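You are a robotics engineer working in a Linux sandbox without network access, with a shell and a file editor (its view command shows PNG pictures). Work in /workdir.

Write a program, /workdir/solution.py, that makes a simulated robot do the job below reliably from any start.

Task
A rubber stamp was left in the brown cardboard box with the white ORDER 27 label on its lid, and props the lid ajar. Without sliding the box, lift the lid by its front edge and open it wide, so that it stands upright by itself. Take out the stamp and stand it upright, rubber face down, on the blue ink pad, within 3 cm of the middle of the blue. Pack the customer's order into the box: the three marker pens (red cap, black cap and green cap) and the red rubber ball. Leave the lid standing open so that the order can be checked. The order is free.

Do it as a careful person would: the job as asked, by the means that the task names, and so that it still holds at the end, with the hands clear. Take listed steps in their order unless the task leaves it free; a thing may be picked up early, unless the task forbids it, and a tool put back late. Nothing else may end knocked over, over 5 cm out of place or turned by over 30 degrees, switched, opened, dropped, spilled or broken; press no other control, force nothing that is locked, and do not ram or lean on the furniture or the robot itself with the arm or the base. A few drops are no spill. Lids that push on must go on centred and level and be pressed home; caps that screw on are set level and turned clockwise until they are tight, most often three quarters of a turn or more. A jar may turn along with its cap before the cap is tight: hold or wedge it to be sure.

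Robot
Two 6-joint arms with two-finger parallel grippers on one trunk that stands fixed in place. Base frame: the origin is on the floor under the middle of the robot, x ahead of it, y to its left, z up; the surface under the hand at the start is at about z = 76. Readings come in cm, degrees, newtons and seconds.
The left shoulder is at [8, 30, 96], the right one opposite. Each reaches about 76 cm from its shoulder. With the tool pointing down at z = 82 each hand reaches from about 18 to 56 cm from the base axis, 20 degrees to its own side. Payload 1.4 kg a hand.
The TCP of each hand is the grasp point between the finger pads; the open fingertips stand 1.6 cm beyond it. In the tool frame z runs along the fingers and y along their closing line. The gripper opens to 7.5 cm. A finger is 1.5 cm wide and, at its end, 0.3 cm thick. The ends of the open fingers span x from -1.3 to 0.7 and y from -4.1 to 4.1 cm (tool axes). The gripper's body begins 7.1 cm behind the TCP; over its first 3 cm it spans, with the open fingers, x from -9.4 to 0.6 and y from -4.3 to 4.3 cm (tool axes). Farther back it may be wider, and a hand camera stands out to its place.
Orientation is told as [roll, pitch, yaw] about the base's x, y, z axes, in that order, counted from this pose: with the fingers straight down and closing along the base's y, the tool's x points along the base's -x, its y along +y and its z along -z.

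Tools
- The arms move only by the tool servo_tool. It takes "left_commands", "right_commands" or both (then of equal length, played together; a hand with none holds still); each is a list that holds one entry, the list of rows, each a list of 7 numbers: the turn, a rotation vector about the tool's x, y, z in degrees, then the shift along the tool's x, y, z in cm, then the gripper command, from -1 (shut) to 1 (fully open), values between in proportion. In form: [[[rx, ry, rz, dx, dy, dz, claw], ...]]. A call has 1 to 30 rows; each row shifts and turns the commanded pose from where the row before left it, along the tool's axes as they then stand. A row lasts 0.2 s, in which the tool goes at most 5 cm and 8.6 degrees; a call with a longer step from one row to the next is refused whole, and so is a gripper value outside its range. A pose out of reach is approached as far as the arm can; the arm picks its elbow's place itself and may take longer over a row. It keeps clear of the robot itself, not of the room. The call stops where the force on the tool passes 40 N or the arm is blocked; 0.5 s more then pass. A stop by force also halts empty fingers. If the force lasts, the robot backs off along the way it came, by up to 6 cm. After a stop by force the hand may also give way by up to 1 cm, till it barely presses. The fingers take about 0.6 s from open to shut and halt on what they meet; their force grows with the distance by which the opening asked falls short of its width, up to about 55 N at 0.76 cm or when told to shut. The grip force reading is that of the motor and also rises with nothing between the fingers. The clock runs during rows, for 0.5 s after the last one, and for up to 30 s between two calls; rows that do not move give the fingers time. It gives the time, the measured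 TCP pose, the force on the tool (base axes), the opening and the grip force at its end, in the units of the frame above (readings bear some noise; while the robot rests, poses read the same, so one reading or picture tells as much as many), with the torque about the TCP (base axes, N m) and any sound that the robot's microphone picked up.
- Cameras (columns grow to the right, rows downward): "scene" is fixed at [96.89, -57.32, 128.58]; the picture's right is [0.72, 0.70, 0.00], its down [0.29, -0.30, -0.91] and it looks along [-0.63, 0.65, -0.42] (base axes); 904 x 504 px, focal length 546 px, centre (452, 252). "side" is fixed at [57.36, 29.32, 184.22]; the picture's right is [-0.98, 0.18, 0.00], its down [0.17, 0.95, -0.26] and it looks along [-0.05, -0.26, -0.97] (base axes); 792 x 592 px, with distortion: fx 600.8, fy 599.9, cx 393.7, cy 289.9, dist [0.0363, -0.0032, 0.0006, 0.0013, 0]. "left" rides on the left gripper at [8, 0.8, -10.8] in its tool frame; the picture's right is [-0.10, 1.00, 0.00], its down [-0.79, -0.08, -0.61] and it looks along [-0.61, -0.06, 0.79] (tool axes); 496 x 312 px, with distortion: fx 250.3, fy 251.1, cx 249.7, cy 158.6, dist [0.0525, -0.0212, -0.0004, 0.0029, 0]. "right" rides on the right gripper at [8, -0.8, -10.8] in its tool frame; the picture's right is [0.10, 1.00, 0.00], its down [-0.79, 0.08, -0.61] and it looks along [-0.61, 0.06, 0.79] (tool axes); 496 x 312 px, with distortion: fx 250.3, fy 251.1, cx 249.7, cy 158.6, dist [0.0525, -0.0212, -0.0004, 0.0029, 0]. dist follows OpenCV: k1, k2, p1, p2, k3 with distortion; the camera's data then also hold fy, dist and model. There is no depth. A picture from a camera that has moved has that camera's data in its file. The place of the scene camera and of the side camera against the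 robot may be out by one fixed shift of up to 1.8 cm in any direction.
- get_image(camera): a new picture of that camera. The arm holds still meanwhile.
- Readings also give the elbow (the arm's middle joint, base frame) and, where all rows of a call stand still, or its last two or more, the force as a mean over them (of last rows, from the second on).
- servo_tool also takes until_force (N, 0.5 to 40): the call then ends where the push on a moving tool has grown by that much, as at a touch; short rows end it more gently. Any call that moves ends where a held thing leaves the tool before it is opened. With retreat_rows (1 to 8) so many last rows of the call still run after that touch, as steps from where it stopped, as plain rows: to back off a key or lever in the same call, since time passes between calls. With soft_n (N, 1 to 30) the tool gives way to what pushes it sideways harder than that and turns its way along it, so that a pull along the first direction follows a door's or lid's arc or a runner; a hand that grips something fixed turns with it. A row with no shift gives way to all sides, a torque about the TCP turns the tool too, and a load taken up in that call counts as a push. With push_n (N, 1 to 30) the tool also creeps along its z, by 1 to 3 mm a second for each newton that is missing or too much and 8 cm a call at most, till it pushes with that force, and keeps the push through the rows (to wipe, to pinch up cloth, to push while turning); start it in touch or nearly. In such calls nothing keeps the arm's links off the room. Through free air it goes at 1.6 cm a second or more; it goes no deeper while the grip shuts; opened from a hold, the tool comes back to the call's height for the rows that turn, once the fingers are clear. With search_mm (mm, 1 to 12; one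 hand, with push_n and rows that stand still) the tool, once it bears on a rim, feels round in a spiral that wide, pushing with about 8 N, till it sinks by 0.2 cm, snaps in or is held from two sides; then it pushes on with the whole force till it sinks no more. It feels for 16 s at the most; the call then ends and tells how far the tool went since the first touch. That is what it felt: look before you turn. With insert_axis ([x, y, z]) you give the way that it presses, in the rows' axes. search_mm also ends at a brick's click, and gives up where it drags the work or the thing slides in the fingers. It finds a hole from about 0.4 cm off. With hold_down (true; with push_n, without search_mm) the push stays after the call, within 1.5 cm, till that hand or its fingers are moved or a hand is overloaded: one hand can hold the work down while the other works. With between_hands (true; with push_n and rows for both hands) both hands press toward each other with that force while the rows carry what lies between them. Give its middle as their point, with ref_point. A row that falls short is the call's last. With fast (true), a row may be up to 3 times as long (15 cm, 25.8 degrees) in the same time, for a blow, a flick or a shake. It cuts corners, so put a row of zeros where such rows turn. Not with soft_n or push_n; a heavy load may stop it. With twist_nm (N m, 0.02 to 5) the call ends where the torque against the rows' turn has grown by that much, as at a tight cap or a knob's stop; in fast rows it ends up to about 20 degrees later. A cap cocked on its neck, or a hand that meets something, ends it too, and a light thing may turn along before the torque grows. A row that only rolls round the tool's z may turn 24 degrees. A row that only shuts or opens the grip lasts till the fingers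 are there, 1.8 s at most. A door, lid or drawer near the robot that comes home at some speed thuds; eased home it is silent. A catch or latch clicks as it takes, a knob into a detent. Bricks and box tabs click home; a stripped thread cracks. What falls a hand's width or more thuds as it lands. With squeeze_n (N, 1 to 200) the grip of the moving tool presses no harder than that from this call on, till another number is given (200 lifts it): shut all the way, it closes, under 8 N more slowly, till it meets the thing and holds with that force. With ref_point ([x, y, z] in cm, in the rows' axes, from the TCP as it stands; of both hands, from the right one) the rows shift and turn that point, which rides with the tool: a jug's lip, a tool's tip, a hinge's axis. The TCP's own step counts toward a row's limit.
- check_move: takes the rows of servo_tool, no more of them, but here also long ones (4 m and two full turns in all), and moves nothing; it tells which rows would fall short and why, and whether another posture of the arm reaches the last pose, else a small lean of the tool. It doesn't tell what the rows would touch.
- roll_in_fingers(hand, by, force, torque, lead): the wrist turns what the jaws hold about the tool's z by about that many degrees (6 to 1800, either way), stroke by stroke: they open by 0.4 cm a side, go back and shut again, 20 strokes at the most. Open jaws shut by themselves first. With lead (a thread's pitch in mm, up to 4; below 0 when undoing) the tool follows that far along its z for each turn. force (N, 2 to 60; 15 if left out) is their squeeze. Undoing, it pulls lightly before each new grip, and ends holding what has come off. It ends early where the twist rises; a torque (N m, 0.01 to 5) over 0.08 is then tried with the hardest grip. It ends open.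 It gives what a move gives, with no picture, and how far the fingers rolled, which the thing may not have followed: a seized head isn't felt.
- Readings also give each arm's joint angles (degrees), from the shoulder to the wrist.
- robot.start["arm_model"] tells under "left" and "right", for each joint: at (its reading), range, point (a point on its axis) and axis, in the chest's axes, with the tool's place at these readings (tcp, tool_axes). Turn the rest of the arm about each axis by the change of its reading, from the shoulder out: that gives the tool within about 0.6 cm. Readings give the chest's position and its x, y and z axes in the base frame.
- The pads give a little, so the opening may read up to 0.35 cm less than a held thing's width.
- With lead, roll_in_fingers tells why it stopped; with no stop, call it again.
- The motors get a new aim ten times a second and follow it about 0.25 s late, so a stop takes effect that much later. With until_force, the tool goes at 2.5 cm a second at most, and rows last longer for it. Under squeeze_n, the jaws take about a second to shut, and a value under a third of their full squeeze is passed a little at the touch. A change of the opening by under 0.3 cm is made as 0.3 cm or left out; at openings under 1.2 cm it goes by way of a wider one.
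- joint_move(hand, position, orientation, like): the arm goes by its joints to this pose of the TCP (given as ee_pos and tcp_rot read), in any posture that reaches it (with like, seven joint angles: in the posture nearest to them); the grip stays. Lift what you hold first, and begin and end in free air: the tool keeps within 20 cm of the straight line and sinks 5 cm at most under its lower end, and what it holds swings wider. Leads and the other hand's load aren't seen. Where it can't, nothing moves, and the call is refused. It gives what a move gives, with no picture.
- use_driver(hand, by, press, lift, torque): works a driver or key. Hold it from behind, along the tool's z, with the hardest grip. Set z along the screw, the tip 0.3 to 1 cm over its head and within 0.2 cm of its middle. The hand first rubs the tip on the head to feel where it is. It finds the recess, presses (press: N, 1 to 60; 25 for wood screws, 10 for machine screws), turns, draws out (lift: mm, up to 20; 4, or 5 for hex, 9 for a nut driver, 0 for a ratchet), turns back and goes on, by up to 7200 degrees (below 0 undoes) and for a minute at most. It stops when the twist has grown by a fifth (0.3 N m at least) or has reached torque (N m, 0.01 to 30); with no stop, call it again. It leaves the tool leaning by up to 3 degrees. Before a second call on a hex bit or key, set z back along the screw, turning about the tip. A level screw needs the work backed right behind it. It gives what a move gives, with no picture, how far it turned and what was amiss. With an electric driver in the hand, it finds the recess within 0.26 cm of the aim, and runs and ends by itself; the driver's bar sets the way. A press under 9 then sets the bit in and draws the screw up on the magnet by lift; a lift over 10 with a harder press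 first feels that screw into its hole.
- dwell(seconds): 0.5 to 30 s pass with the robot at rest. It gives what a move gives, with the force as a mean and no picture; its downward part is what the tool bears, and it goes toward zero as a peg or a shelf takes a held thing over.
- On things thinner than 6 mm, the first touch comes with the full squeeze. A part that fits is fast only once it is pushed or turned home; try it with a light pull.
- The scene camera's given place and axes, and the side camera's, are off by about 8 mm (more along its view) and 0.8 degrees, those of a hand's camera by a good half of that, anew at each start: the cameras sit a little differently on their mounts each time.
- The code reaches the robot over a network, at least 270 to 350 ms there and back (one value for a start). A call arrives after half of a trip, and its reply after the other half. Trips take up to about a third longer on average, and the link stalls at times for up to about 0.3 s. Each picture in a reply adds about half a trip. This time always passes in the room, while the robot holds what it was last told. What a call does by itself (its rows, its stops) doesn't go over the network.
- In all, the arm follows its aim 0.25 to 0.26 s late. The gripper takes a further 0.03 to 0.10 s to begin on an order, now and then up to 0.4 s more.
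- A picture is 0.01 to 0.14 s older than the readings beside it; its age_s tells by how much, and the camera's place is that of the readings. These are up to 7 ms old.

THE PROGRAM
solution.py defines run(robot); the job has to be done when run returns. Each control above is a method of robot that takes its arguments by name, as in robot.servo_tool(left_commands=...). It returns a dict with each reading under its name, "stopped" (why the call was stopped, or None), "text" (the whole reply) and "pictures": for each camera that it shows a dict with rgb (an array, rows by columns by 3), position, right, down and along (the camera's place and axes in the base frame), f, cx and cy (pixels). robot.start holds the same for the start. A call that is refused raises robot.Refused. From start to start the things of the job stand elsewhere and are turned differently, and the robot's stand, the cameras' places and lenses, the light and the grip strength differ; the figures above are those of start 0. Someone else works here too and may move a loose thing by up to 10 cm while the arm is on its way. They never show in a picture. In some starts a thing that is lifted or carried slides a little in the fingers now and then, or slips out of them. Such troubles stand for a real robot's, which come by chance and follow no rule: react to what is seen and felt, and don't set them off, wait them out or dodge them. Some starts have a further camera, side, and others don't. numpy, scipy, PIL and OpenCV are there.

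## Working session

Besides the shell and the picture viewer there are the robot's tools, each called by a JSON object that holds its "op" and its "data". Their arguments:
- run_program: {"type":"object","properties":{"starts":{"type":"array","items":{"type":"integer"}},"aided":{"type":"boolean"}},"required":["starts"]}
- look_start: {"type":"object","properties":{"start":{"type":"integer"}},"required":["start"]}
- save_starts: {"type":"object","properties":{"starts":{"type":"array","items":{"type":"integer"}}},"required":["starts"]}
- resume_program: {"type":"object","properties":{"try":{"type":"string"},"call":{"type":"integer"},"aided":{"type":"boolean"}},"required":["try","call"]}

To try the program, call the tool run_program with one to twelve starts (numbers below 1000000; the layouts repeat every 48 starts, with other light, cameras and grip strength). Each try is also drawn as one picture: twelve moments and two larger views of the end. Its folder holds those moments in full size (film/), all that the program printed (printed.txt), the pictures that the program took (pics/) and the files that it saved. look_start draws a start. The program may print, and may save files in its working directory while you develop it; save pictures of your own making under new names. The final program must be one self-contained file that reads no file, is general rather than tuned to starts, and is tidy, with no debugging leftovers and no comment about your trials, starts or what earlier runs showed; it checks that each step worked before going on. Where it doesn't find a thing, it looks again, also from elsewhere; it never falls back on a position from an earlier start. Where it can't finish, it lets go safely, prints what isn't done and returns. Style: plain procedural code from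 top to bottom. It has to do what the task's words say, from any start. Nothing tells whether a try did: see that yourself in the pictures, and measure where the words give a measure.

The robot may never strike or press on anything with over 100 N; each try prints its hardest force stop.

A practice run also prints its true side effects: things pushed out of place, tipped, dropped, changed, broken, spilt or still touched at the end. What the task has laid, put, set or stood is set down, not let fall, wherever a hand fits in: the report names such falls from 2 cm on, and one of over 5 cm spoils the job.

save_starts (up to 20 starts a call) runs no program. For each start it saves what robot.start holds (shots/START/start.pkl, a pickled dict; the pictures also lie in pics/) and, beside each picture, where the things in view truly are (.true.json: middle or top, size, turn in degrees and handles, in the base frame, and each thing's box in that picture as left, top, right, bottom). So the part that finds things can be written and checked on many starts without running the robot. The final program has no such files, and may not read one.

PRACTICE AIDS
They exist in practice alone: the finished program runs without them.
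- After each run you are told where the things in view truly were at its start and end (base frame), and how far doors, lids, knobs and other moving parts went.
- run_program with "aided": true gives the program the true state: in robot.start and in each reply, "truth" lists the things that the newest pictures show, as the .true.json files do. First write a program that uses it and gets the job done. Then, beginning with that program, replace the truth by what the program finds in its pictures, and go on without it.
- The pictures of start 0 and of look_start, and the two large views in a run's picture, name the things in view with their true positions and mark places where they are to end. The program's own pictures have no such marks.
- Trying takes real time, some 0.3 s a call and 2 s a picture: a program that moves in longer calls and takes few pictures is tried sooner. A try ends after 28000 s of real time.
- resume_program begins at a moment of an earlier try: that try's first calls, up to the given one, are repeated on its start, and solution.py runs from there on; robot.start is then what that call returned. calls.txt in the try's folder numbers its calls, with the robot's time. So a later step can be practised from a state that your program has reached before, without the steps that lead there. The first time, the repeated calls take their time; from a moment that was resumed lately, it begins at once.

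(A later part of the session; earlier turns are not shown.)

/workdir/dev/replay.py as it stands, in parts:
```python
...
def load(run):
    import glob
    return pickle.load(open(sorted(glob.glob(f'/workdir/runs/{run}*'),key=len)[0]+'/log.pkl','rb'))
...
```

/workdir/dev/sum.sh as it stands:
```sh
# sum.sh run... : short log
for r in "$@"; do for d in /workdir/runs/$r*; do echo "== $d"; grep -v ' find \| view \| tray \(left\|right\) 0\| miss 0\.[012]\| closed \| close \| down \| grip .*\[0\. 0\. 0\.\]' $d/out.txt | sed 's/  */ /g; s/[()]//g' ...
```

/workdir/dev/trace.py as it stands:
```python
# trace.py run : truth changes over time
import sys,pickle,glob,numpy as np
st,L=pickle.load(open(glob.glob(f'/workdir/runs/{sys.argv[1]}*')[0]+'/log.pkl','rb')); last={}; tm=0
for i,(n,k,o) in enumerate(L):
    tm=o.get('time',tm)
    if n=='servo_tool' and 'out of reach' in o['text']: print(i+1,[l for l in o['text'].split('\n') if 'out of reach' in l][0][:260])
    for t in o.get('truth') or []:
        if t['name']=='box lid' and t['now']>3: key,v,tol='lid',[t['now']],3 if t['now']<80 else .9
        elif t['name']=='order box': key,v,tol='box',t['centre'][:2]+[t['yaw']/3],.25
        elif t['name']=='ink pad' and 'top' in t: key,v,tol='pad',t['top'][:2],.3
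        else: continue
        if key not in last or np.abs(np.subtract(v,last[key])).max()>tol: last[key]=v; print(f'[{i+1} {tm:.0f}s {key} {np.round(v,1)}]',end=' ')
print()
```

{"op": "run_program", "data": {"starts": [56,62,66,69,71,72,74,79,49,81], "aided": true}}

```text
start 56: the program ran to its end; ended at 587 s after 227 calls; force stops 0; side effects: none; picture: runs/016_start56/film.png
truly, at the start (base frame, cm): box lid middle [65.3, -5.0, 82.3], turned to 7.7 degrees (shut 0.0, open 98.0); ink pad top [44.9, 48.0, 77.4], turned -154.0 degrees; marker pen middle [47.0, 17.0, 76.9], turned 0.0 degrees; marker pen middle [57.0, 19.0, 76.9], turned -115.0 degrees; marker pen middle [51.0, -25.0, 76.9], turned 0.0 degrees; rubber ball middle [49.8, 31.3, 78.2], turned 162.0 degrees; ink pad middle [46.5, 44.8, 76.8], turned -154.0 degrees; lid right flap middle [67.8, 30.9, 76.1], turned to 0.0 degrees (shut 73.0, open 0.0); lid right flap middle [68.3, 30.4, 76.3], turned to 0.0 degrees (shut 73.0, open 0.0); box lid middle [51.9, -59.4, 93.6], turned to -0.0 degrees (shut 0.0, open 98.0); lid right corner tab middle [67.7, 17.3, 76.1], turned to 0.0 degrees (shut 85.0, open 0.0); box lid middle [52.0, -60.3, 87.2], turned to -0.0 degrees (shut 0.0, open 98.0); box lid middle [52.2, -59.6, 80.8], turned to -0.0 degrees (shut 0.0, open 98.0); lid right corner tab middle [68.3, 16.8, 76.3], turned to 0.0 degrees (shut 85.0, open 0.0); takeaway box middle [51.7, -60.3, 98.2], turned 176.0 degrees; lid right back tab middle [68.4, 45.2, 76.3], turned to 0.0 degrees (shut 88.0, open 0.0)
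truly, at the end (base frame, cm): box lid middle [82.5, -4.9, 87.7], turned to 95.0 degrees (shut 0.0, open 98.0); rubber stamp middle [44.9, 48.4, 81.3], turned 15.0 degrees; ink pad top [44.9, 48.0, 77.4], turned -154.0 degrees; marker pen middle [62.3, -9.8, 77.1], turned 2.0 degrees; order box tray top [65.2, -5.0, 76.2], turned 0.0 degrees; marker pen middle [62.5, -2.9, 77.2], turned 178.0 degrees; marker pen middle [63.0, -6.5, 77.1], turned 0.0 degrees; rubber ball middle [62.5, 2.0, 78.4], turned 140.0 degrees; ink pad middle [46.5, 44.8, 76.8], turned -154.0 degrees; box lid middle [51.9, -59.4, 93.6], turned to -0.0 degrees (shut 0.0, open 98.0); box lid middle [52.1, -60.3, 100.1], turned to -0.0 degrees (shut 0.0, open 98.0); takeaway box middle [51.6, -59.4, 91.8], turned 177.0 degrees; takeaway box middle [51.7, -60.3, 98.2], turned 176.0 degrees; takeaway box middle [51.3, -58.4, 111.1], turned 176.0 degrees; box lid middle [51.8, -60.8, 106.5], turned to -0.0 degrees (shut 0.0, open 98.0); box lid middle [52.0, -60.3, 87.2], turned to -0.0 degrees (shut 0.0, open 98.0)
truly, parts that move: box lid turns from 0 (shut) to 98 (open) degrees: 7.7 at the start, 7.7 to 7.7 on the way, 7.7 at the end; lid right flap turns from 73 (shut) to 0 (open) degrees: 0 at the start, 0 to 0 on the way, 0 at the end; lid right flap turns from 73 (shut) to 0 (open) degrees: 0 at the start, 0 to 0 on the way, 0 at the end; box lid turns from 0 (shut) to 98 (open) degrees: -0 at the start, -0 to -0 on the way, -0 at the end; lid right corner tab turns from 85 (shut) to 0 (open) degrees: 0 at the start, 0 to 0 on the way, 0 at the end; box lid turns from 0 (shut) to 98 (open) degrees: -0 at the start, -0 to -0 on the way, -0 at the end; box lid turns from 0 (shut) to 98 (open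) degrees: -0 at the start, -0 to -0 on the way, -0 at the end; lid right corner tab turns from 85 (shut) to 0 (open) degrees: 0 at the start, 0 to 0 on the way, 0 at the end
The lid stands open, the stamp is on the pad and the order is packed.

start 62: the program ran to its end; ended at 675 s after 251 calls; force stops 0; side effects: none; picture: runs/016_start62/film.png
truly, at the start (base frame, cm): box lid middle [65.3, -15.0, 82.3], turned to 7.7 degrees (shut 0.0, open 98.0); ink pad top [55.4, 25.5, 77.4], turned -13.0 degrees; marker pen middle [47.0, 7.0, 76.9], turned 0.0 degrees; marker pen middle [57.0, 9.0, 76.9], turned -115.0 degrees; marker pen middle [51.0, -35.0, 76.9], turned 0.0 degrees; rubber ball middle [40.7, 29.3, 78.2], turned 97.0 degrees; ink pad middle [56.2, 29.0, 76.8], turned -13.0 degrees; order box middle [64.9, -15.0, 78.9], turned 0.0 degrees; lid right back tab middle [68.1, 35.7, 76.1], turned to 0.0 degrees (shut 88.0, open 0.0); lid right back tab middle [68.4, 35.2, 76.3], turned to 0.0 degrees (shut 88.0, open 0.0); lid right flap middle [67.8, 20.9, 76.1], turned to 0.0 degrees (shut 73.0, open 0.0); lid right flap middle [68.3, 20.4, 76.3], turned to 0.0 degrees (shut 73.0, open 0.0); tray right flap middle [69.0, 51.0, 76.3], turned to -0.0 degrees (shut 90.0, open 0.0); tray right flap middle [68.8, 51.5, 76.1], turned to 0.0 degrees (shut 90.0, open 0.0); lid right corner tab middle [67.7, 7.3, 76.1], turned to 0.0 degrees (shut 85.0, open 0.0); lid right corner tab middle [68.3, 6.8, 76.3], turned to 0.0 degrees (shut 85.0, open 0.0)
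truly, at the end (base frame, cm): box lid middle [81.9, -15.0, 87.9], turned to 92.7 degrees (shut 0.0, open 98.0); rubber stamp middle [54.8, 26.0, 81.3], turned -15.0 degrees; ink pad top [55.4, 25.5, 77.4], turned -13.0 degrees; marker pen middle [62.2, -19.9, 77.1], turned 1.0 degrees; order box tray top [65.0, -15.0, 76.2], turned 0.0 degrees; marker pen middle [61.8, -12.7, 77.0], turned -176.0 degrees; marker pen middle [63.8, -16.4, 77.1], turned -1.0 degrees; rubber ball middle [64.7, -8.3, 78.4], turned 90.0 degrees; ink pad middle [56.2, 29.0, 76.8], turned -13.0 degrees; order box middle [65.0, -15.0, 78.9], turned 0.0 degrees; lid right back tab middle [68.1, 35.7, 76.1], turned to 0.0 degrees (shut 88.0, open 0.0); box lid middle [51.9, -69.4, 93.6], turned to -0.0 degrees (shut 0.0, open 98.0); lid right back tab middle [68.4, 35.2, 76.3], turned to 0.0 degrees (shut 88.0, open 0.0); box lid middle [52.1, -70.3, 100.1], turned to -0.0 degrees (shut 0.0, open 98.0); lid right flap middle [67.8, 20.9, 76.1], turned to 0.0 degrees (shut 73.0, open 0.0); takeaway box middle [51.6, -69.4, 91.8], turned 177.0 degrees
truly, parts that move: box lid turns from 0 (shut) to 98 (open) degrees: 7.7 at the start, 7.7 to 95.6 on the way, 92.7 at the end; lid right back tab turns from 88 (shut) to 0 (open) degrees: 0 at the start, 0 to 0 on the way, 0 at the end; lid right back tab turns from 88 (shut) to 0 (open) degrees: 0 at the start, 0 to 0 on the way, 0 at the end; lid right flap turns from 73 (shut) to 0 (open) degrees: 0 at the start, 0 to 0 on the way, 0 at the end; lid right flap turns from 73 (shut) to 0 (open) degrees: 0 at the start, 0 to 0 on the way, 0 at the end; tray right flap turns from 90 (shut) to 0 (open) degrees: -0 at the start, -0 to -0 on the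 way, -0 at the end; tray right flap turns from 90 (shut) to 0 (open) degrees: 0 at the start, 0 to 0 on the way, 0 at the end; lid right corner tab turns from 85 (shut) to 0 (open) degrees: 0 at the start, 0 to 0 on the way, 0 at the end
Setback: a move was stopped: stopped in row 6 (right hand): the held thing left the tool; the commanded pose is now the measured one
The lid stands open, the stamp is on the pad and the order is packed.

start 66: the program ran to its end; ended at 637 s after 248 calls; force stops 0; side effects: none; picture: runs/016_start66/film.png
truly, at the start (base frame, cm): box lid middle [65.3, -10.0, 82.3], turned to 7.7 degrees (shut 0.0, open 98.0); ink pad top [55.6, 38.9, 77.4], turned 124.0 degrees; marker pen middle [47.0, 12.0, 76.9], turned 0.0 degrees; marker pen middle [57.0, 14.0, 76.9], turned -115.0 degrees; marker pen middle [51.0, -30.0, 76.9], turned 0.0 degrees; rubber ball middle [44.0, 18.0, 78.2], turned 47.0 degrees; ink pad middle [52.6, 36.9, 76.8], turned 124.0 degrees; lid right flap middle [67.8, 25.9, 76.1], turned to 0.0 degrees (shut 73.0, open 0.0); lid right flap middle [68.3, 25.4, 76.3], turned to 0.0 degrees (shut 73.0, open 0.0); order box middle [64.9, -10.0, 78.9], turned 0.0 degrees; lid right back tab middle [68.1, 40.7, 76.1], turned to 0.0 degrees (shut 88.0, open 0.0); lid right back tab middle [68.4, 40.2, 76.3], turned to 0.0 degrees (shut 88.0, open 0.0); lid right corner tab middle [67.7, 12.3, 76.1], turned to 0.0 degrees (shut 85.0, open 0.0); lid right corner tab middle [68.3, 11.8, 76.3], turned to 0.0 degrees (shut 85.0, open 0.0); box lid middle [51.9, -64.4, 93.6], turned to -0.0 degrees (shut 0.0, open 98.0); box lid middle [52.0, -65.3, 87.2], turned to -0.0 degrees (shut 0.0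, open 98.0)
truly, at the end (base frame, cm): box lid middle [81.7, -9.9, 88.0], turned to 91.5 degrees (shut 0.0, open 98.0); rubber stamp middle [56.7, 38.6, 81.3], turned -51.0 degrees; ink pad top [55.6, 38.9, 77.4], turned 124.0 degrees; marker pen middle [62.8, -11.3, 77.1], turned -1.0 degrees; order box tray top [65.1, -10.0, 76.2], turned 0.0 degrees; marker pen middle [63.0, -15.1, 77.1], turned -179.0 degrees; marker pen middle [61.6, -7.8, 77.1], turned -1.0 degrees; rubber ball middle [63.5, -3.8, 78.4], turned 55.0 degrees; ink pad middle [52.6, 36.9, 76.8], turned 124.0 degrees; box lid middle [51.9, -64.4, 93.6], turned to -0.0 degrees (shut 0.0, open 98.0); box lid middle [52.1, -65.3, 100.1], turned to -0.0 degrees (shut 0.0, open 98.0); takeaway box middle [51.7, -65.3, 98.2], turned 176.0 degrees; takeaway box middle [51.3, -63.4, 111.1], turned 176.0 degrees; box lid middle [52.0, -65.3, 87.2], turned to -0.0 degrees (shut 0.0, open 98.0); box lid middle [51.6, -63.4, 112.9], turned to -0.0 degrees (shut 0.0, open 98.0); box lid middle [51.8, -65.8, 106.5], turned to -0.0 degrees (shut 0.0, open 98.0)
truly, parts that move: box lid turns from 0 (shut) to 98 (open) degrees: 7.7 at the start, 7.7 to 7.7 on the way, 7.7 at the end; lid right flap turns from 73 (shut) to 0 (open) degrees: 0 at the start, 0 to 0 on the way, 0 at the end; lid right flap turns from 73 (shut) to 0 (open) degrees: 0 at the start, 0 to 0 on the way, 0 at the end; lid right back tab turns from 88 (shut) to 0 (open) degrees: 0 at the start, 0 to 0 on the way, 0 at the end; lid right back tab turns from 88 (shut) to 0 (open) degrees: 0 at the start, 0 to 0 on the way, 0 at the end; lid right corner tab turns from 85 (shut) to 0 (open) degrees: 0 at the start, 0 to 0 on the way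, 0 at the end; lid right corner tab turns from 85 (shut) to 0 (open) degrees: 0 at the start, 0 to 0 on the way, 0 at the end; box lid turns from 0 (shut) to 98 (open) degrees: -0 at the start, -0 to -0 on the way, -0 at the end
Setback: a move was stopped: stopped in row 7 (right hand): the held thing left the tool; the commanded pose is now the measured one
The lid stands open, the stamp is on the pad and the order is packed.

start 69: the program ran to its end; ended at 624 s after 239 calls; force stops 0; side effects: none; picture: runs/016_start69/film.png
truly, at the start (base frame, cm): box lid middle [65.3, -10.0, 82.3], turned to 7.7 degrees (shut 0.0, open 98.0); ink pad top [57.5, 41.0, 77.4], turned 140.0 degrees; marker pen middle [47.0, 12.0, 76.9], turned 0.0 degrees; marker pen middle [57.0, 14.0, 76.9], turned -115.0 degrees; marker pen middle [51.0, -30.0, 76.9], turned 0.0 degrees; rubber ball middle [40.4, 29.8, 78.2], turned 79.0 degrees; ink pad middle [55.2, 38.2, 76.8], turned 140.0 degrees; lid right flap middle [67.8, 25.9, 76.1], turned to 0.0 degrees (shut 73.0, open 0.0); lid right flap middle [68.3, 25.4, 76.3], turned to 0.0 degrees (shut 73.0, open 0.0); order box middle [64.9, -10.0, 78.9], turned 0.0 degrees; lid right back tab middle [68.1, 40.7, 76.1], turned to 0.0 degrees (shut 88.0, open 0.0); lid right back tab middle [68.4, 40.2, 76.3], turned to 0.0 degrees (shut 88.0, open 0.0); lid right corner tab middle [67.7, 12.3, 76.1], turned to 0.0 degrees (shut 85.0, open 0.0); lid right corner tab middle [68.3, 11.8, 76.3], turned to 0.0 degrees (shut 85.0, open 0.0); box lid middle [51.9, -64.4, 93.6], turned to -0.0 degrees (shut 0.0, open 98.0); takeaway box middle [51.6, -64.4, 91.8], turned 177.0 degrees
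truly, at the end (base frame, cm): box lid middle [81.4, -10.0, 88.1], turned to 90.3 degrees (shut 0.0, open 98.0); rubber stamp middle [57.8, 40.9, 81.3], turned -50.0 degrees; ink pad top [57.5, 41.0, 77.4], turned 141.0 degrees; marker pen middle [62.4, -14.6, 77.1], turned 0.0 degrees; order box tray top [65.0, -10.0, 76.2], turned 0.0 degrees; marker pen middle [64.1, -10.5, 77.1], turned 175.0 degrees; marker pen middle [66.4, -8.0, 77.1], turned -6.0 degrees; rubber ball middle [60.9, -3.3, 78.4], turned 125.0 degrees; ink pad middle [55.2, 38.2, 76.8], turned 141.0 degrees; box lid middle [51.9, -64.4, 93.6], turned to -0.0 degrees (shut 0.0, open 98.0); box lid middle [52.1, -65.3, 100.1], turned to -0.0 degrees (shut 0.0, open 98.0); takeaway box middle [51.6, -64.4, 91.8], turned 177.0 degrees; box lid middle [52.0, -65.3, 87.2], turned to -0.0 degrees (shut 0.0, open 98.0); box lid middle [51.6, -63.4, 112.9], turned to -0.0 degrees (shut 0.0, open 98.0); box lid middle [52.2, -64.6, 80.8], turned to -0.0 degrees (shut 0.0, open 98.0); lid right flap middle [67.8, 25.9, 76.1], turned to 0.0 degrees (shut 73.0, open 0.0)
truly, parts that move: box lid turns from 0 (shut) to 98 (open) degrees: 7.7 at the start, 7.7 to 7.7 on the way, 7.7 at the end; lid right flap turns from 73 (shut) to 0 (open) degrees: 0 at the start, 0 to 0 on the way, 0 at the end; lid right flap turns from 73 (shut) to 0 (open) degrees: 0 at the start, 0 to 0 on the way, 0 at the end; lid right back tab turns from 88 (shut) to 0 (open) degrees: 0 at the start, 0 to 0 on the way, 0 at the end; lid right back tab turns from 88 (shut) to 0 (open) degrees: 0 at the start, 0 to 0 on the way, 0 at the end; lid right corner tab turns from 85 (shut) to 0 (open) degrees: 0 at the start, 0 to 0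 on the way, 0 at the end; lid right corner tab turns from 85 (shut) to 0 (open) degrees: 0 at the start, 0 to 0 on the way, 0 at the end; box lid turns from 0 (shut) to 98 (open) degrees: -0 at the start, -0 to -0 on the way, -0 at the end
The lid stands open, the stamp is on the pad and the order is packed.

start 71: the program ran to its end; ended at 571 s after 215 calls; force stops 0; side effects: none; picture: runs/016_start71/film.png
truly, at the start (base frame, cm): box lid middle [65.3, -10.0, 82.3], turned to 7.7 degrees (shut 0.0, open 98.0); ink pad top [51.3, 38.1, 77.4], turned 124.0 degrees; marker pen middle [47.0, 12.0, 76.9], turned 0.0 degrees; marker pen middle [57.0, 14.0, 76.9], turned -115.0 degrees; marker pen middle [51.0, -30.0, 76.9], turned 0.0 degrees; rubber ball middle [45.4, 22.1, 78.2], turned 39.0 degrees; ink pad middle [48.3, 36.1, 76.8], turned 124.0 degrees; lid right flap middle [67.8, 25.9, 76.1], turned to 0.0 degrees (shut 73.0, open 0.0); lid right flap middle [68.3, 25.4, 76.3], turned to 0.0 degrees (shut 73.0, open 0.0); lid right back tab middle [68.1, 40.7, 76.1], turned to 0.0 degrees (shut 88.0, open 0.0); lid right back tab middle [68.4, 40.2, 76.3], turned to 0.0 degrees (shut 88.0, open 0.0); order box middle [64.9, -10.0, 78.9], turned 0.0 degrees; lid right corner tab middle [67.7, 12.3, 76.1], turned to 0.0 degrees (shut 85.0, open 0.0); lid right corner tab middle [68.3, 11.8, 76.3], turned to 0.0 degrees (shut 85.0, open 0.0); box lid middle [51.9, -64.4, 93.6], turned to -0.0 degrees (shut 0.0, open 98.0); box lid middle [52.0, -65.3, 87.2], turned to -0.0 degrees (shut 0.0, open 98.0)
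truly, at the end (base frame, cm): box lid middle [82.6, -9.8, 87.7], turned to 94.7 degrees (shut 0.0, open 98.0); rubber stamp middle [51.4, 37.4, 81.3], turned -61.0 degrees; ink pad top [51.3, 38.1, 77.4], turned 124.0 degrees; marker pen middle [62.1, -14.7, 77.1], turned 0.0 degrees; order box tray top [65.3, -10.0, 76.2], turned 1.0 degrees; marker pen middle [63.1, -7.9, 77.1], turned -179.0 degrees; marker pen middle [63.5, -11.5, 77.1], turned 2.0 degrees; rubber ball middle [65.1, -4.1, 78.4], turned 22.0 degrees; ink pad middle [48.3, 36.1, 76.8], turned 124.0 degrees; box lid middle [51.9, -64.4, 93.6], turned to -0.0 degrees (shut 0.0, open 98.0); box lid middle [52.1, -65.3, 100.1], turned to -0.0 degrees (shut 0.0, open 98.0); takeaway box middle [51.6, -64.4, 91.8], turned 177.0 degrees; takeaway box middle [51.7, -65.3, 98.2], turned 176.0 degrees; takeaway box middle [51.3, -63.4, 111.1], turned 176.0 degrees; box lid middle [52.0, -65.3, 87.2], turned to -0.0 degrees (shut 0.0, open 98.0); box lid middle [51.6, -63.4, 112.9], turned to -0.0 degrees (shut 0.0, open 98.0)
truly, parts that move: box lid turns from 0 (shut) to 98 (open) degrees: 7.7 at the start, 7.7 to 7.7 on the way, 7.7 at the end; lid right flap turns from 73 (shut) to 0 (open) degrees: 0 at the start, 0 to 0 on the way, 0 at the end; lid right flap turns from 73 (shut) to 0 (open) degrees: 0 at the start, 0 to 0 on the way, 0 at the end; lid right back tab turns from 88 (shut) to 0 (open) degrees: 0 at the start, 0 to 0 on the way, 0 at the end; lid right back tab turns from 88 (shut) to 0 (open) degrees: 0 at the start, 0 to 0 on the way, 0 at the end; lid right corner tab turns from 85 (shut) to 0 (open) degrees: 0 at the start, 0 to 0 on the way, 0 at the end; lid right corner tab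 turns from 85 (shut) to 0 (open) degrees: 0 at the start, 0 to 0 on the way, 0 at the end; box lid turns from 0 (shut) to 98 (open) degrees: -0 at the start, -0 to -0 on the way, -0 at the end
The lid stands open, the stamp is on the pad and the order is packed.

start 72: the program ran to its end; ended at 609 s after 233 calls; force stops 0; side effects: none; picture: runs/016_start72/film.png
truly, at the start (base frame, cm): box lid middle [65.3, -15.0, 82.3], turned to 7.7 degrees (shut 0.0, open 98.0); ink pad top [59.2, 26.0, 77.4], turned 78.0 degrees; marker pen middle [47.0, 7.0, 76.9], turned 0.0 degrees; marker pen middle [57.0, 9.0, 76.9], turned -115.0 degrees; marker pen middle [51.0, -35.0, 76.9], turned 0.0 degrees; rubber ball middle [41.0, 14.5, 78.2], turned -167.0 degrees; ink pad middle [55.7, 26.8, 76.8], turned 78.0 degrees; order box middle [64.9, -15.0, 78.9], turned 0.0 degrees; lid right back tab middle [68.1, 35.7, 76.1], turned to 0.0 degrees (shut 88.0, open 0.0); lid right back tab middle [68.4, 35.2, 76.3], turned to 0.0 degrees (shut 88.0, open 0.0); lid right flap middle [67.8, 20.9, 76.1], turned to 0.0 degrees (shut 73.0, open 0.0); lid right flap middle [68.3, 20.4, 76.3], turned to 0.0 degrees (shut 73.0, open 0.0); lid right corner tab middle [67.7, 7.3, 76.1], turned to 0.0 degrees (shut 85.0, open 0.0); tray right flap middle [69.0, 51.0, 76.3], turned to -0.0 degrees (shut 90.0, open 0.0); tray right flap middle [68.8, 51.5, 76.1], turned to 0.0 degrees (shut 90.0, open 0.0); lid right corner tab middle [68.3, 6.8, 76.3], turned to 0.0 degrees (shut 85.0, open 0.0)
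truly, at the end (base frame, cm): box lid middle [81.6, -15.0, 88.1], turned to 91.2 degrees (shut 0.0, open 98.0); rubber stamp middle [59.0, 26.1, 81.3], turned 84.0 degrees; ink pad top [59.2, 26.0, 77.4], turned 78.0 degrees; marker pen middle [63.0, -16.3, 77.1], turned 1.0 degrees; order box tray top [65.1, -15.0, 76.2], turned 0.0 degrees; marker pen middle [63.1, -12.5, 77.1], turned -180.0 degrees; marker pen middle [63.0, -19.8, 77.1], turned 1.0 degrees; rubber ball middle [65.6, -8.7, 78.4], turned -179.0 degrees; ink pad middle [55.7, 26.8, 76.8], turned 78.0 degrees; order box middle [65.0, -15.0, 78.9], turned 0.0 degrees; box lid middle [51.9, -69.4, 93.6], turned to -0.0 degrees (shut 0.0, open 98.0); lid right back tab middle [68.1, 35.7, 76.1], turned to 0.0 degrees (shut 88.0, open 0.0); lid right back tab middle [68.4, 35.2, 76.3], turned to 0.0 degrees (shut 88.0, open 0.0); box lid middle [52.1, -70.3, 100.1], turned to -0.0 degrees (shut 0.0, open 98.0); lid right flap middle [67.8, 20.9, 76.1], turned to 0.0 degrees (shut 73.0, open 0.0)
truly, parts that move: box lid turns from 0 (shut) to 98 (open) degrees: 7.7 at the start, 7.7 to 95 on the way, 91.2 at the end; lid right back tab turns from 88 (shut) to 0 (open) degrees: 0 at the start, 0 to 0 on the way, 0 at the end; lid right back tab turns from 88 (shut) to 0 (open) degrees: 0 at the start, 0 to 0 on the way, 0 at the end; lid right flap turns from 73 (shut) to 0 (open) degrees: 0 at the start, 0 to 0 on the way, 0 at the end; lid right flap turns from 73 (shut) to 0 (open) degrees: 0 at the start, 0 to 0 on the way, 0 at the end; lid right corner tab turns from 85 (shut) to 0 (open) degrees: 0 at the start, 0 to 0 on the way, 0 at the end; tray right flap turns from 90 (shut) to 0 (open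) degrees: -0 at the start, -0 to -0 on the way, -0 at the end; tray right flap turns from 90 (shut) to 0 (open) degrees: 0 at the start, 0 to 0 on the way, 0 at the end
The lid stands open, the stamp is on the pad and the order is packed.

start 74: the program ran to its end; ended at 172 s after 68 calls; force stops 0; side effects: order box was pushed out of place; picture: runs/016_start74/film.png
truly, at the start (base frame, cm): box lid middle [65.3, -15.0, 82.3], turned to 7.7 degrees (shut 0.0, open 98.0); ink pad top [48.6, 29.5, 77.4], turned -108.0 degrees; marker pen middle [47.0, 7.0, 76.9], turned 0.0 degrees; marker pen middle [57.0, 9.0, 76.9], turned -115.0 degrees; marker pen middle [51.0, -35.0, 76.9], turned 0.0 degrees; rubber ball middle [39.6, 15.2, 78.2], turned 8.0 degrees; ink pad middle [52.0, 28.4, 76.8], turned -108.0 degrees; order box middle [64.9, -15.0, 78.9], turned 0.0 degrees; lid right back tab middle [68.1, 35.7, 76.1], turned to 0.0 degrees (shut 88.0, open 0.0); lid right back tab middle [68.4, 35.2, 76.3], turned to 0.0 degrees (shut 88.0, open 0.0); lid right flap middle [67.8, 20.9, 76.1], turned to 0.0 degrees (shut 73.0, open 0.0); lid right flap middle [68.3, 20.4, 76.3], turned to 0.0 degrees (shut 73.0, open 0.0); lid right corner tab middle [67.7, 7.3, 76.1], turned to 0.0 degrees (shut 85.0, open 0.0); tray right flap middle [69.0, 51.0, 76.3], turned to -0.0 degrees (shut 90.0, open 0.0); tray right flap middle [68.8, 51.5, 76.1], turned to 0.0 degrees (shut 90.0, open 0.0); lid right corner tab middle [68.3, 6.8, 76.3], turned to 0.0 degrees (shut 85.0, open 0.0)
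truly, at the end (base frame, cm): box lid middle [56.7, -27.8, 89.6], turned to 72.4 degrees (shut 0.0, open 98.0); rubber stamp middle [49.2, -16.6, 80.7], turned -148.0 degrees; ink pad top [48.6, 29.5, 77.4], turned -108.0 degrees; marker pen middle [47.0, 7.0, 76.9], turned 0.0 degrees; order box tray top [49.5, -17.6, 76.8], turned -58.0 degrees; marker pen middle [57.0, 9.0, 76.9], turned -115.0 degrees; marker pen middle [51.0, -35.0, 76.9], turned 0.0 degrees; rubber ball middle [39.6, 15.2, 78.2], turned 8.0 degrees; ink pad middle [52.0, 28.4, 76.8], turned -108.0 degrees; order box middle [49.6, -17.5, 79.5], turned -58.0 degrees; box lid middle [51.9, -69.4, 93.6], turned to -0.0 degrees (shut 0.0, open 98.0)
truly, parts that move: box lid turns from 0 (shut) to 98 (open) degrees: 7.7 at the start, 7.7 to 90.5 on the way, 72.4 at the end; lid right back tab turns from 88 (shut) to 0 (open) degrees: 0 at the start, 0 to 0 on the way, 0 at the end; lid right back tab turns from 88 (shut) to 0 (open) degrees: 0 at the start, 0 to 0 on the way, 0 at the end; lid right flap turns from 73 (shut) to 0 (open) degrees: 0 at the start, 0 to 0 on the way, 0 at the end; lid right flap turns from 73 (shut) to 0 (open) degrees: 0 at the start, 0 to 0 on the way, 0 at the end; lid right corner tab turns from 85 (shut) to 0 (open) degrees: 0 at the start, 0 to 0 on the way, 0 at the end; tray right flap turns from 90 (shut) to 0 (open) degrees: -0 at the start, -0 to -0 on the way, -0 at the end; tray right flap turns from 90 (shut) to 0 (open) degrees: 0 at the start, 0 to 0 on the way, 0 at the end
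Setback: a move was stopped: fell short
Setback: the box is not to be seen
Not done: open the lid wide, stand the stamp on the pad, pack the ball, pack the red pen, pack the black pen, pack the green pen

start 79: the program ran to its end; ended at 740 s after 282 calls; force stops 0; side effects: none; picture: runs/016_start79/film.png
truly, at the start (base frame, cm): box lid middle [65.3, -10.0, 82.3], turned to 7.7 degrees (shut 0.0, open 98.0); ink pad top [60.5, 37.4, 77.4], turned 85.0 degrees; marker pen middle [47.0, 12.0, 76.9], turned 0.0 degrees; marker pen middle [57.0, 14.0, 76.9], turned -115.0 degrees; marker pen middle [51.0, -30.0, 76.9], turned 0.0 degrees; rubber ball middle [43.6, 35.1, 78.2], turned -6.0 degrees; ink pad middle [56.9, 37.7, 76.8], turned 85.0 degrees; lid right flap middle [67.8, 25.9, 76.1], turned to 0.0 degrees (shut 73.0, open 0.0); lid right flap middle [68.3, 25.4, 76.3], turned to 0.0 degrees (shut 73.0, open 0.0); order box middle [64.9, -10.0, 78.9], turned 0.0 degrees; lid right back tab middle [68.1, 40.7, 76.1], turned to 0.0 degrees (shut 88.0, open 0.0); lid right back tab middle [68.4, 40.2, 76.3], turned to 0.0 degrees (shut 88.0, open 0.0); lid right corner tab middle [67.7, 12.3, 76.1], turned to 0.0 degrees (shut 85.0, open 0.0); lid right corner tab middle [68.3, 11.8, 76.3], turned to 0.0 degrees (shut 85.0, open 0.0); box lid middle [51.9, -64.4, 93.6], turned to -0.0 degrees (shut 0.0, open 98.0); takeaway box middle [51.6, -64.4, 91.8], turned 177.0 degrees
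truly, at the end (base frame, cm): box lid middle [81.6, -10.0, 88.0], turned to 91.6 degrees (shut 0.0, open 98.0); rubber stamp middle [60.5, 37.0, 81.3], turned -97.0 degrees; ink pad top [60.5, 37.4, 77.4], turned 85.0 degrees; marker pen middle [62.5, -14.4, 77.1], turned 2.0 degrees; order box tray top [65.0, -10.0, 76.2], turned 0.0 degrees; marker pen middle [62.1, -7.9, 77.1], turned -180.0 degrees; marker pen middle [63.0, -11.1, 77.1], turned 3.0 degrees; rubber ball middle [64.8, -3.3, 78.4], turned 64.0 degrees; ink pad middle [56.9, 37.7, 76.8], turned 85.0 degrees; box lid middle [51.9, -64.4, 93.6], turned to -0.0 degrees (shut 0.0, open 98.0); box lid middle [52.1, -65.3, 100.1], turned to -0.0 degrees (shut 0.0, open 98.0); takeaway box middle [51.6, -64.4, 91.8], turned 177.0 degrees; takeaway box middle [51.7, -65.3, 98.2], turned 176.0 degrees; takeaway box middle [51.3, -63.4, 111.1], turned 176.0 degrees; box lid middle [52.0, -65.3, 87.2], turned to -0.0 degrees (shut 0.0, open 98.0); box lid middle [51.6, -63.4, 112.9], turned to -0.0 degrees (shut 0.0, open 98.0)
truly, parts that move: box lid turns from 0 (shut) to 98 (open) degrees: 7.7 at the start, 7.7 to 91.8 on the way, 91.6 at the end; lid right flap turns from 73 (shut) to 0 (open) degrees: 0 at the start, 0 to 0 on the way, 0 at the end; lid right flap turns from 73 (shut) to 0 (open) degrees: 0 at the start, 0 to 0 on the way, 0 at the end; lid right back tab turns from 88 (shut) to 0 (open) degrees: 0 at the start, 0 to 0 on the way, 0 at the end; lid right back tab turns from 88 (shut) to 0 (open) degrees: 0 at the start, 0 to 0 on the way, 0 at the end; lid right corner tab turns from 85 (shut) to 0 (open) degrees: 0 at the start, 0 to 0 on the way, 0 at the end; lid right corner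 tab turns from 85 (shut) to 0 (open) degrees: 0 at the start, 0 to 0 on the way, 0 at the end; box lid turns from 0 (shut) to 98 (open) degrees: -0 at the start, -0 to -0 on the way, -0 at the end
Setback: a move was stopped: stopped in row 9 (right hand): the held thing left the tool; the commanded pose is now the measured one
The lid stands open, the stamp is on the pad and the order is packed.

start 49: the program ran to its end; ended at 593 s after 232 calls; force stops 0; side effects: none; picture: runs/016_start49/film.png
truly, at the start (base frame, cm): box lid middle [60.3, -15.0, 82.3], turned to 7.7 degrees (shut 0.0, open 98.0); ink pad top [49.5, 24.5, 77.4], turned -18.0 degrees; marker pen middle [42.0, 7.0, 76.9], turned 0.0 degrees; marker pen middle [52.0, 9.0, 76.9], turned -115.0 degrees; marker pen middle [46.0, -35.0, 76.9], turned 0.0 degrees; rubber ball middle [38.2, 25.0, 78.2], turned -98.0 degrees; ink pad middle [50.6, 28.0, 76.8], turned -18.0 degrees; order box middle [59.9, -15.0, 78.9], turned 0.0 degrees; lid right back tab middle [63.1, 35.7, 76.1], turned to 0.0 degrees (shut 88.0, open 0.0); lid right back tab middle [63.4, 35.2, 76.3], turned to 0.0 degrees (shut 88.0, open 0.0); lid right flap middle [62.8, 20.9, 76.1], turned to 0.0 degrees (shut 73.0, open 0.0); lid right flap middle [63.3, 20.4, 76.3], turned to 0.0 degrees (shut 73.0, open 0.0); tray right flap middle [64.0, 51.0, 76.3], turned to -0.0 degrees (shut 90.0, open 0.0); lid right corner tab middle [62.7, 7.3, 76.1], turned to 0.0 degrees (shut 85.0, open 0.0); tray right flap middle [63.8, 51.5, 76.1], turned to 0.0 degrees (shut 90.0, open 0.0); lid right corner tab middle [63.3, 6.8, 76.3], turned to 0.0 degrees (shut 85.0, open 0.0)
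truly, at the end (base frame, cm): box lid middle [77.8, -15.0, 87.5], turned to 97.4 degrees (shut 0.0, open 98.0); rubber stamp middle [50.1, 24.3, 81.3], turned -4.0 degrees; ink pad top [49.5, 24.5, 77.4], turned -18.0 degrees; marker pen middle [57.4, -19.8, 77.1], turned 1.0 degrees; order box tray top [60.0, -15.0, 76.2], turned 0.0 degrees; marker pen middle [58.2, -15.6, 77.1], turned 179.0 degrees; marker pen middle [57.5, -12.6, 77.1], turned -5.0 degrees; rubber ball middle [58.0, -8.4, 78.4], turned -133.0 degrees; ink pad middle [50.6, 28.0, 76.8], turned -18.0 degrees; order box middle [59.9, -15.0, 78.9], turned 0.0 degrees; lid right back tab middle [63.1, 35.7, 76.1], turned to 0.0 degrees (shut 88.0, open 0.0); lid right back tab middle [63.4, 35.2, 76.3], turned to 0.0 degrees (shut 88.0, open 0.0); lid right flap middle [62.8, 20.9, 76.1], turned to 0.0 degrees (shut 73.0, open 0.0); lid right flap middle [63.3, 20.4, 76.3], turned to 0.0 degrees (shut 73.0, open 0.0); box lid middle [46.9, -69.4, 93.6], turned to -0.0 degrees (shut 0.0, open 98.0); box lid middle [47.1, -70.3, 100.1], turned to -0.0 degrees (shut 0.0, open 98.0)
truly, parts that move: box lid turns from 0 (shut) to 98 (open) degrees: 7.7 at the start, 7.7 to 97.7 on the way, 97.4 at the end; lid right back tab turns from 88 (shut) to 0 (open) degrees: 0 at the start, 0 to 0 on the way, 0 at the end; lid right back tab turns from 88 (shut) to 0 (open) degrees: 0 at the start, 0 to 0 on the way, 0 at the end; lid right flap turns from 73 (shut) to 0 (open) degrees: 0 at the start, 0 to 0 on the way, 0 at the end; lid right flap turns from 73 (shut) to 0 (open) degrees: 0 at the start, 0 to 0 on the way, 0 at the end; tray right flap turns from 90 (shut) to 0 (open) degrees: -0 at the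 start, -0 to -0 on the way, -0 at the end; lid right corner tab turns from 85 (shut) to 0 (open) degrees: 0 at the start, 0 to 0 on the way, 0 at the end; tray right flap turns from 90 (shut) to 0 (open) degrees: 0 at the start, 0 to 0 on the way, 0 at the end
Setback: a move was stopped: stopped in row 12 (right hand): the held thing left the tool; the commanded pose is now the measured one
The lid stands open, the stamp is on the pad and the order is packed.

start 81: the program ran to its end; ended at 606 s after 229 calls; force stops 0; side effects: none; picture: runs/016_start81/film.png
truly, at the start (base frame, cm): box lid middle [65.3, -5.0, 82.3], turned to 7.7 degrees (shut 0.0, open 98.0); ink pad top [59.0, 45.3, 77.4], turned 131.0 degrees; marker pen middle [47.0, 17.0, 76.9], turned 0.0 degrees; marker pen middle [57.0, 19.0, 76.9], turned -115.0 degrees; marker pen middle [51.0, -25.0, 76.9], turned 0.0 degrees; rubber ball middle [42.6, 32.4, 78.2], turned 173.0 degrees; ink pad middle [56.3, 42.9, 76.8], turned 131.0 degrees; lid right flap middle [67.8, 30.9, 76.1], turned to 0.0 degrees (shut 73.0, open 0.0); lid right flap middle [68.3, 30.4, 76.3], turned to 0.0 degrees (shut 73.0, open 0.0); box lid middle [51.9, -59.4, 93.6], turned to -0.0 degrees (shut 0.0, open 98.0); takeaway box middle [51.6, -59.4, 91.8], turned 177.0 degrees; box lid middle [52.0, -60.3, 87.2], turned to -0.0 degrees (shut 0.0, open 98.0); lid right corner tab middle [67.7, 17.3, 76.1], turned to 0.0 degrees (shut 85.0, open 0.0); box lid middle [52.2, -59.6, 80.8], turned to -0.0 degrees (shut 0.0, open 98.0); lid right corner tab middle [68.3, 16.8, 76.3], turned to 0.0 degrees (shut 85.0, open 0.0); box lid middle [52.1, -60.3, 100.1], turned to -0.0 degrees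 (shut 0.0, open 98.0)
truly, at the end (base frame, cm): box lid middle [82.9, -5.0, 87.4], turned to 97.8 degrees (shut 0.0, open 98.0); rubber stamp middle [59.7, 45.8, 81.3], turned -61.0 degrees; ink pad top [59.0, 45.3, 77.4], turned 131.0 degrees; marker pen middle [64.1, -2.8, 77.1], turned 6.0 degrees; order box tray top [65.0, -5.1, 76.2], turned 0.0 degrees; marker pen middle [63.4, -9.7, 77.1], turned 178.0 degrees; marker pen middle [62.5, -6.4, 77.1], turned -1.0 degrees; rubber ball middle [63.7, 1.9, 78.4], turned 155.0 degrees; box lid middle [51.9, -59.4, 93.6], turned to -0.0 degrees (shut 0.0, open 98.0); ink pad middle [56.3, 42.9, 76.8], turned 131.0 degrees; box lid middle [52.1, -60.3, 100.1], turned to -0.0 degrees (shut 0.0, open 98.0); takeaway box middle [51.6, -59.4, 91.8], turned 177.0 degrees; box lid middle [52.0, -60.3, 87.2], turned to -0.0 degrees (shut 0.0, open 98.0); box lid middle [51.8, -60.8, 106.5], turned to -0.0 degrees (shut 0.0, open 98.0); takeaway box middle [51.5, -60.8, 104.6], turned 177.0 degrees; box lid middle [51.6, -58.4, 112.9], turned to -0.0 degrees (shut 0.0, open 98.0)
truly, parts that move: box lid turns from 0 (shut) to 98 (open) degrees: 7.7 at the start, 7.7 to 98 on the way, 97.8 at the end; lid right flap turns from 73 (shut) to 0 (open) degrees: 0 at the start, 0 to 0 on the way, 0 at the end; lid right flap turns from 73 (shut) to 0 (open) degrees: 0 at the start, 0 to 0 on the way, 0 at the end; box lid turns from 0 (shut) to 98 (open) degrees: -0 at the start, -0 to -0 on the way, -0 at the end; box lid turns from 0 (shut) to 98 (open) degrees: -0 at the start, -0 to -0 on the way, -0 at the end; lid right corner tab turns from 85 (shut) to 0 (open) degrees: 0 at the start, 0 to 0 on the way, 0 at the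 end; box lid turns from 0 (shut) to 98 (open) degrees: -0 at the start, -0 to -0 on the way, -0 at the end; lid right corner tab turns from 85 (shut) to 0 (open) degrees: 0 at the start, 0 to 0 on the way, 0 at the end
The lid stands open, the stamp is on the pad and the order is packed.
```

```bash
cd /workdir; W=170 sh dev/sum.sh 016_start74; python3 dev/trace.py 016_start74; python3 - <<'E'
import pickle,numpy as np
st,L=pickle.load(open('runs/016_start74/log.pkl','rb'))
for i in range(42,60):
    n,k,o=L[i]
    print(i+1,n,len(k.get('right_commands',[[]])[0]),o.get('right_ee_pos'),o.get('right_tcp_rot'),o.get('right_wrist_force'),o.get('right_joint angles'), [l for l in o['text'].split('\n') if 'reach' in l or 'short' in l])
E
```

```text
== /workdir/runs/016_start74
[18 38s] left [ 0.25 0.36 0.35 4.59 -0.02 1.18] [ 3.05 0.07 -0.14] [-0.05 0.1 0.01 -0.33 -0.25 -0.32] [ 77.67 -14.9 76.1 ] 0.04
[31 68s] right [-0.13 0.06 0.03 -5.1 -0.24 1.32] [-0.09 0. 0. ] [ 0.1 -0.43 -0.05 -0.04 0.65 0.03] [ 78.72 -14.93 76.1 ] 0.14
[33 72s] still scene 0.09
[34 72s] still side 0.08
[37 77s] hook right -7.5 0 76 90 -7.5 20 94 90 90.0
[46 106s] risen 19.5
[51 124s] TROUBLE <lambda> a move was stopped: fell short
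[57 136s] tray side 12 [ 22.36 -12.73 -3.41] [1.15 0.86 0.62 0.82]
[58 136s] tray scene 12 [ 23.23 -12.79 -3.49] [0.87 0.76 0.45 0.64]
[60 152s] tray right 12 [ 18.36 -12.37 -6.13] [1.04 0.46 0.68 0.77]
[62 156s] tray right 12 [ 22.17 -12.1 -5.13] [1.04 0.49 0.65 0.77]
[64 161s] tray right 12 [ 22.07 -12.1 -5.14] [1.04 0.49 0.66 0.77]
[64 161s] TROUBLE do_job the box is not to be seen
[68 172s] undone ['open the lid wide' 'stand the stamp on the pad' 'pack the ball' 'pack the red pen' 'pack the black pen' 'pack the green pen']
cpu 41
[1 0s lid [7.7]] [1 0s pad [48.6 29.5]] [1 0s box [ 64.9 -15.    0. ]] [45 106s lid [19.9]] [47 112s lid [66.3]] [49 119s lid [90.5]] [49 119s box [ 65.2 -15.1   0.3]] [50 122s lid [80.3]] [50 122s box [ 66.7 -15.6   0.7]] [51 124s lid [75.]] [54 134s box [ 49.6 -17.5 -19.3]] 
43 get_image 0 None None None None []
44 servo_tool 8 [54.22, -22.1, 81.05] [-71.3, 2.4, 90.1] [-2.7, 0.5, 3.0] [21.1, 49.2, 0.0, 131.2, -70.3, 110.6, -85.2] []
45 servo_tool 15 [55.87, -22.04, 86.51] [-70.9, 2.7, 90.5] [-1.5, 0.2, -4.2] [20.1, 37.7, 0.0, 129.6, -57.0, 109.3, -85.9] []
46 get_image 0 None None None None []
47 servo_tool 25 [70.75, -22.2, 100.07] [-70.6, 2.1, 90.3] [-7.1, -1.3, -0.8] [14.1, 41.8, 0.0, 79.8, -11.6, 103.7, -87.3] []
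48 servo_tool 11 [75.34, -22.63, 98.58] [-88.6, -0.2, 109.5] [-11.1, -1.3, 1.7] [6.5, 53.5, 0.0, 80.0, -42.1, 77.0, -90.1] []
49 servo_tool 13 [83.43, -22.52, 95.26] [-86.3, -1.3, 109.7] [-5.8, -0.3, 1.3] [5.7, 82.4, 0.0, 27.2, -15.8, 76.0, -89.6] []
50 dwell 0 [83.51, -22.5, 94.8] [-86.7, -1.2, 109.7] [14.3, 1.9, -4.2] [5.7, 83.5, 0.0, 26.4, -16.5, 76.0, -89.6] []
51 servo_tool 8 [80.0, -22.56, 103.37] [-96.0, 1.2, 110.0] [-8.1, -1.2, 2.2] [5.9, 63.7, 0.0, 56.1, -36.0, 75.8, -89.7] []
52 dwell 0 [80.08, -22.64, 100.05] [-90.6, -0.1, 109.9] [-14.2, -1.1, 1.7] [5.8, 64.4, 0.0, 56.9, -31.9, 75.9, -89.7] []
53 dwell 0 [80.15, -22.64, 100.42] [-91.0, 0.0, 109.9] [-13.3, -1.6, 1.2] [5.8, 64.4, 0.0, 56.4, -31.9, 75.9, -89.7] []
54 servo_tool 30 [28.72, -31.72, 97.15] [0.0, -5.4, 2.2] [-1.4, 0.3, -1.0] [-3.6, -5.1, 0.0, 110.7, 69.0, 89.4, -5.9] []
55 servo_tool 1 [28.08, -31.75, 97.16] [0.0, -4.1, 1.1] [3.5, 0.9, 0.6] [-3.8, -5.3, 0.0, 111.0, 70.2, 89.6, -4.9] []
56 servo_tool 0 [28.07, -31.75, 97.16] [0.1, -4.1, 1.1] [2.8, 0.7, 1.7] [-3.8, -5.3, 0.0, 111.0, 70.2, 89.6, -4.9] []
57 get_image 0 None None None None []
58 get_image 0 None None None None []
59 servo_tool 17 [41.41, -20.4, 105.64] [-28.4, 13.6, 74.7] [-5.1, -5.5, -4.5] [32.7, 16.0, 0.0, 77.0, 76.2, 119.5, -48.3] []
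60 get_image 0 None None None None []
```

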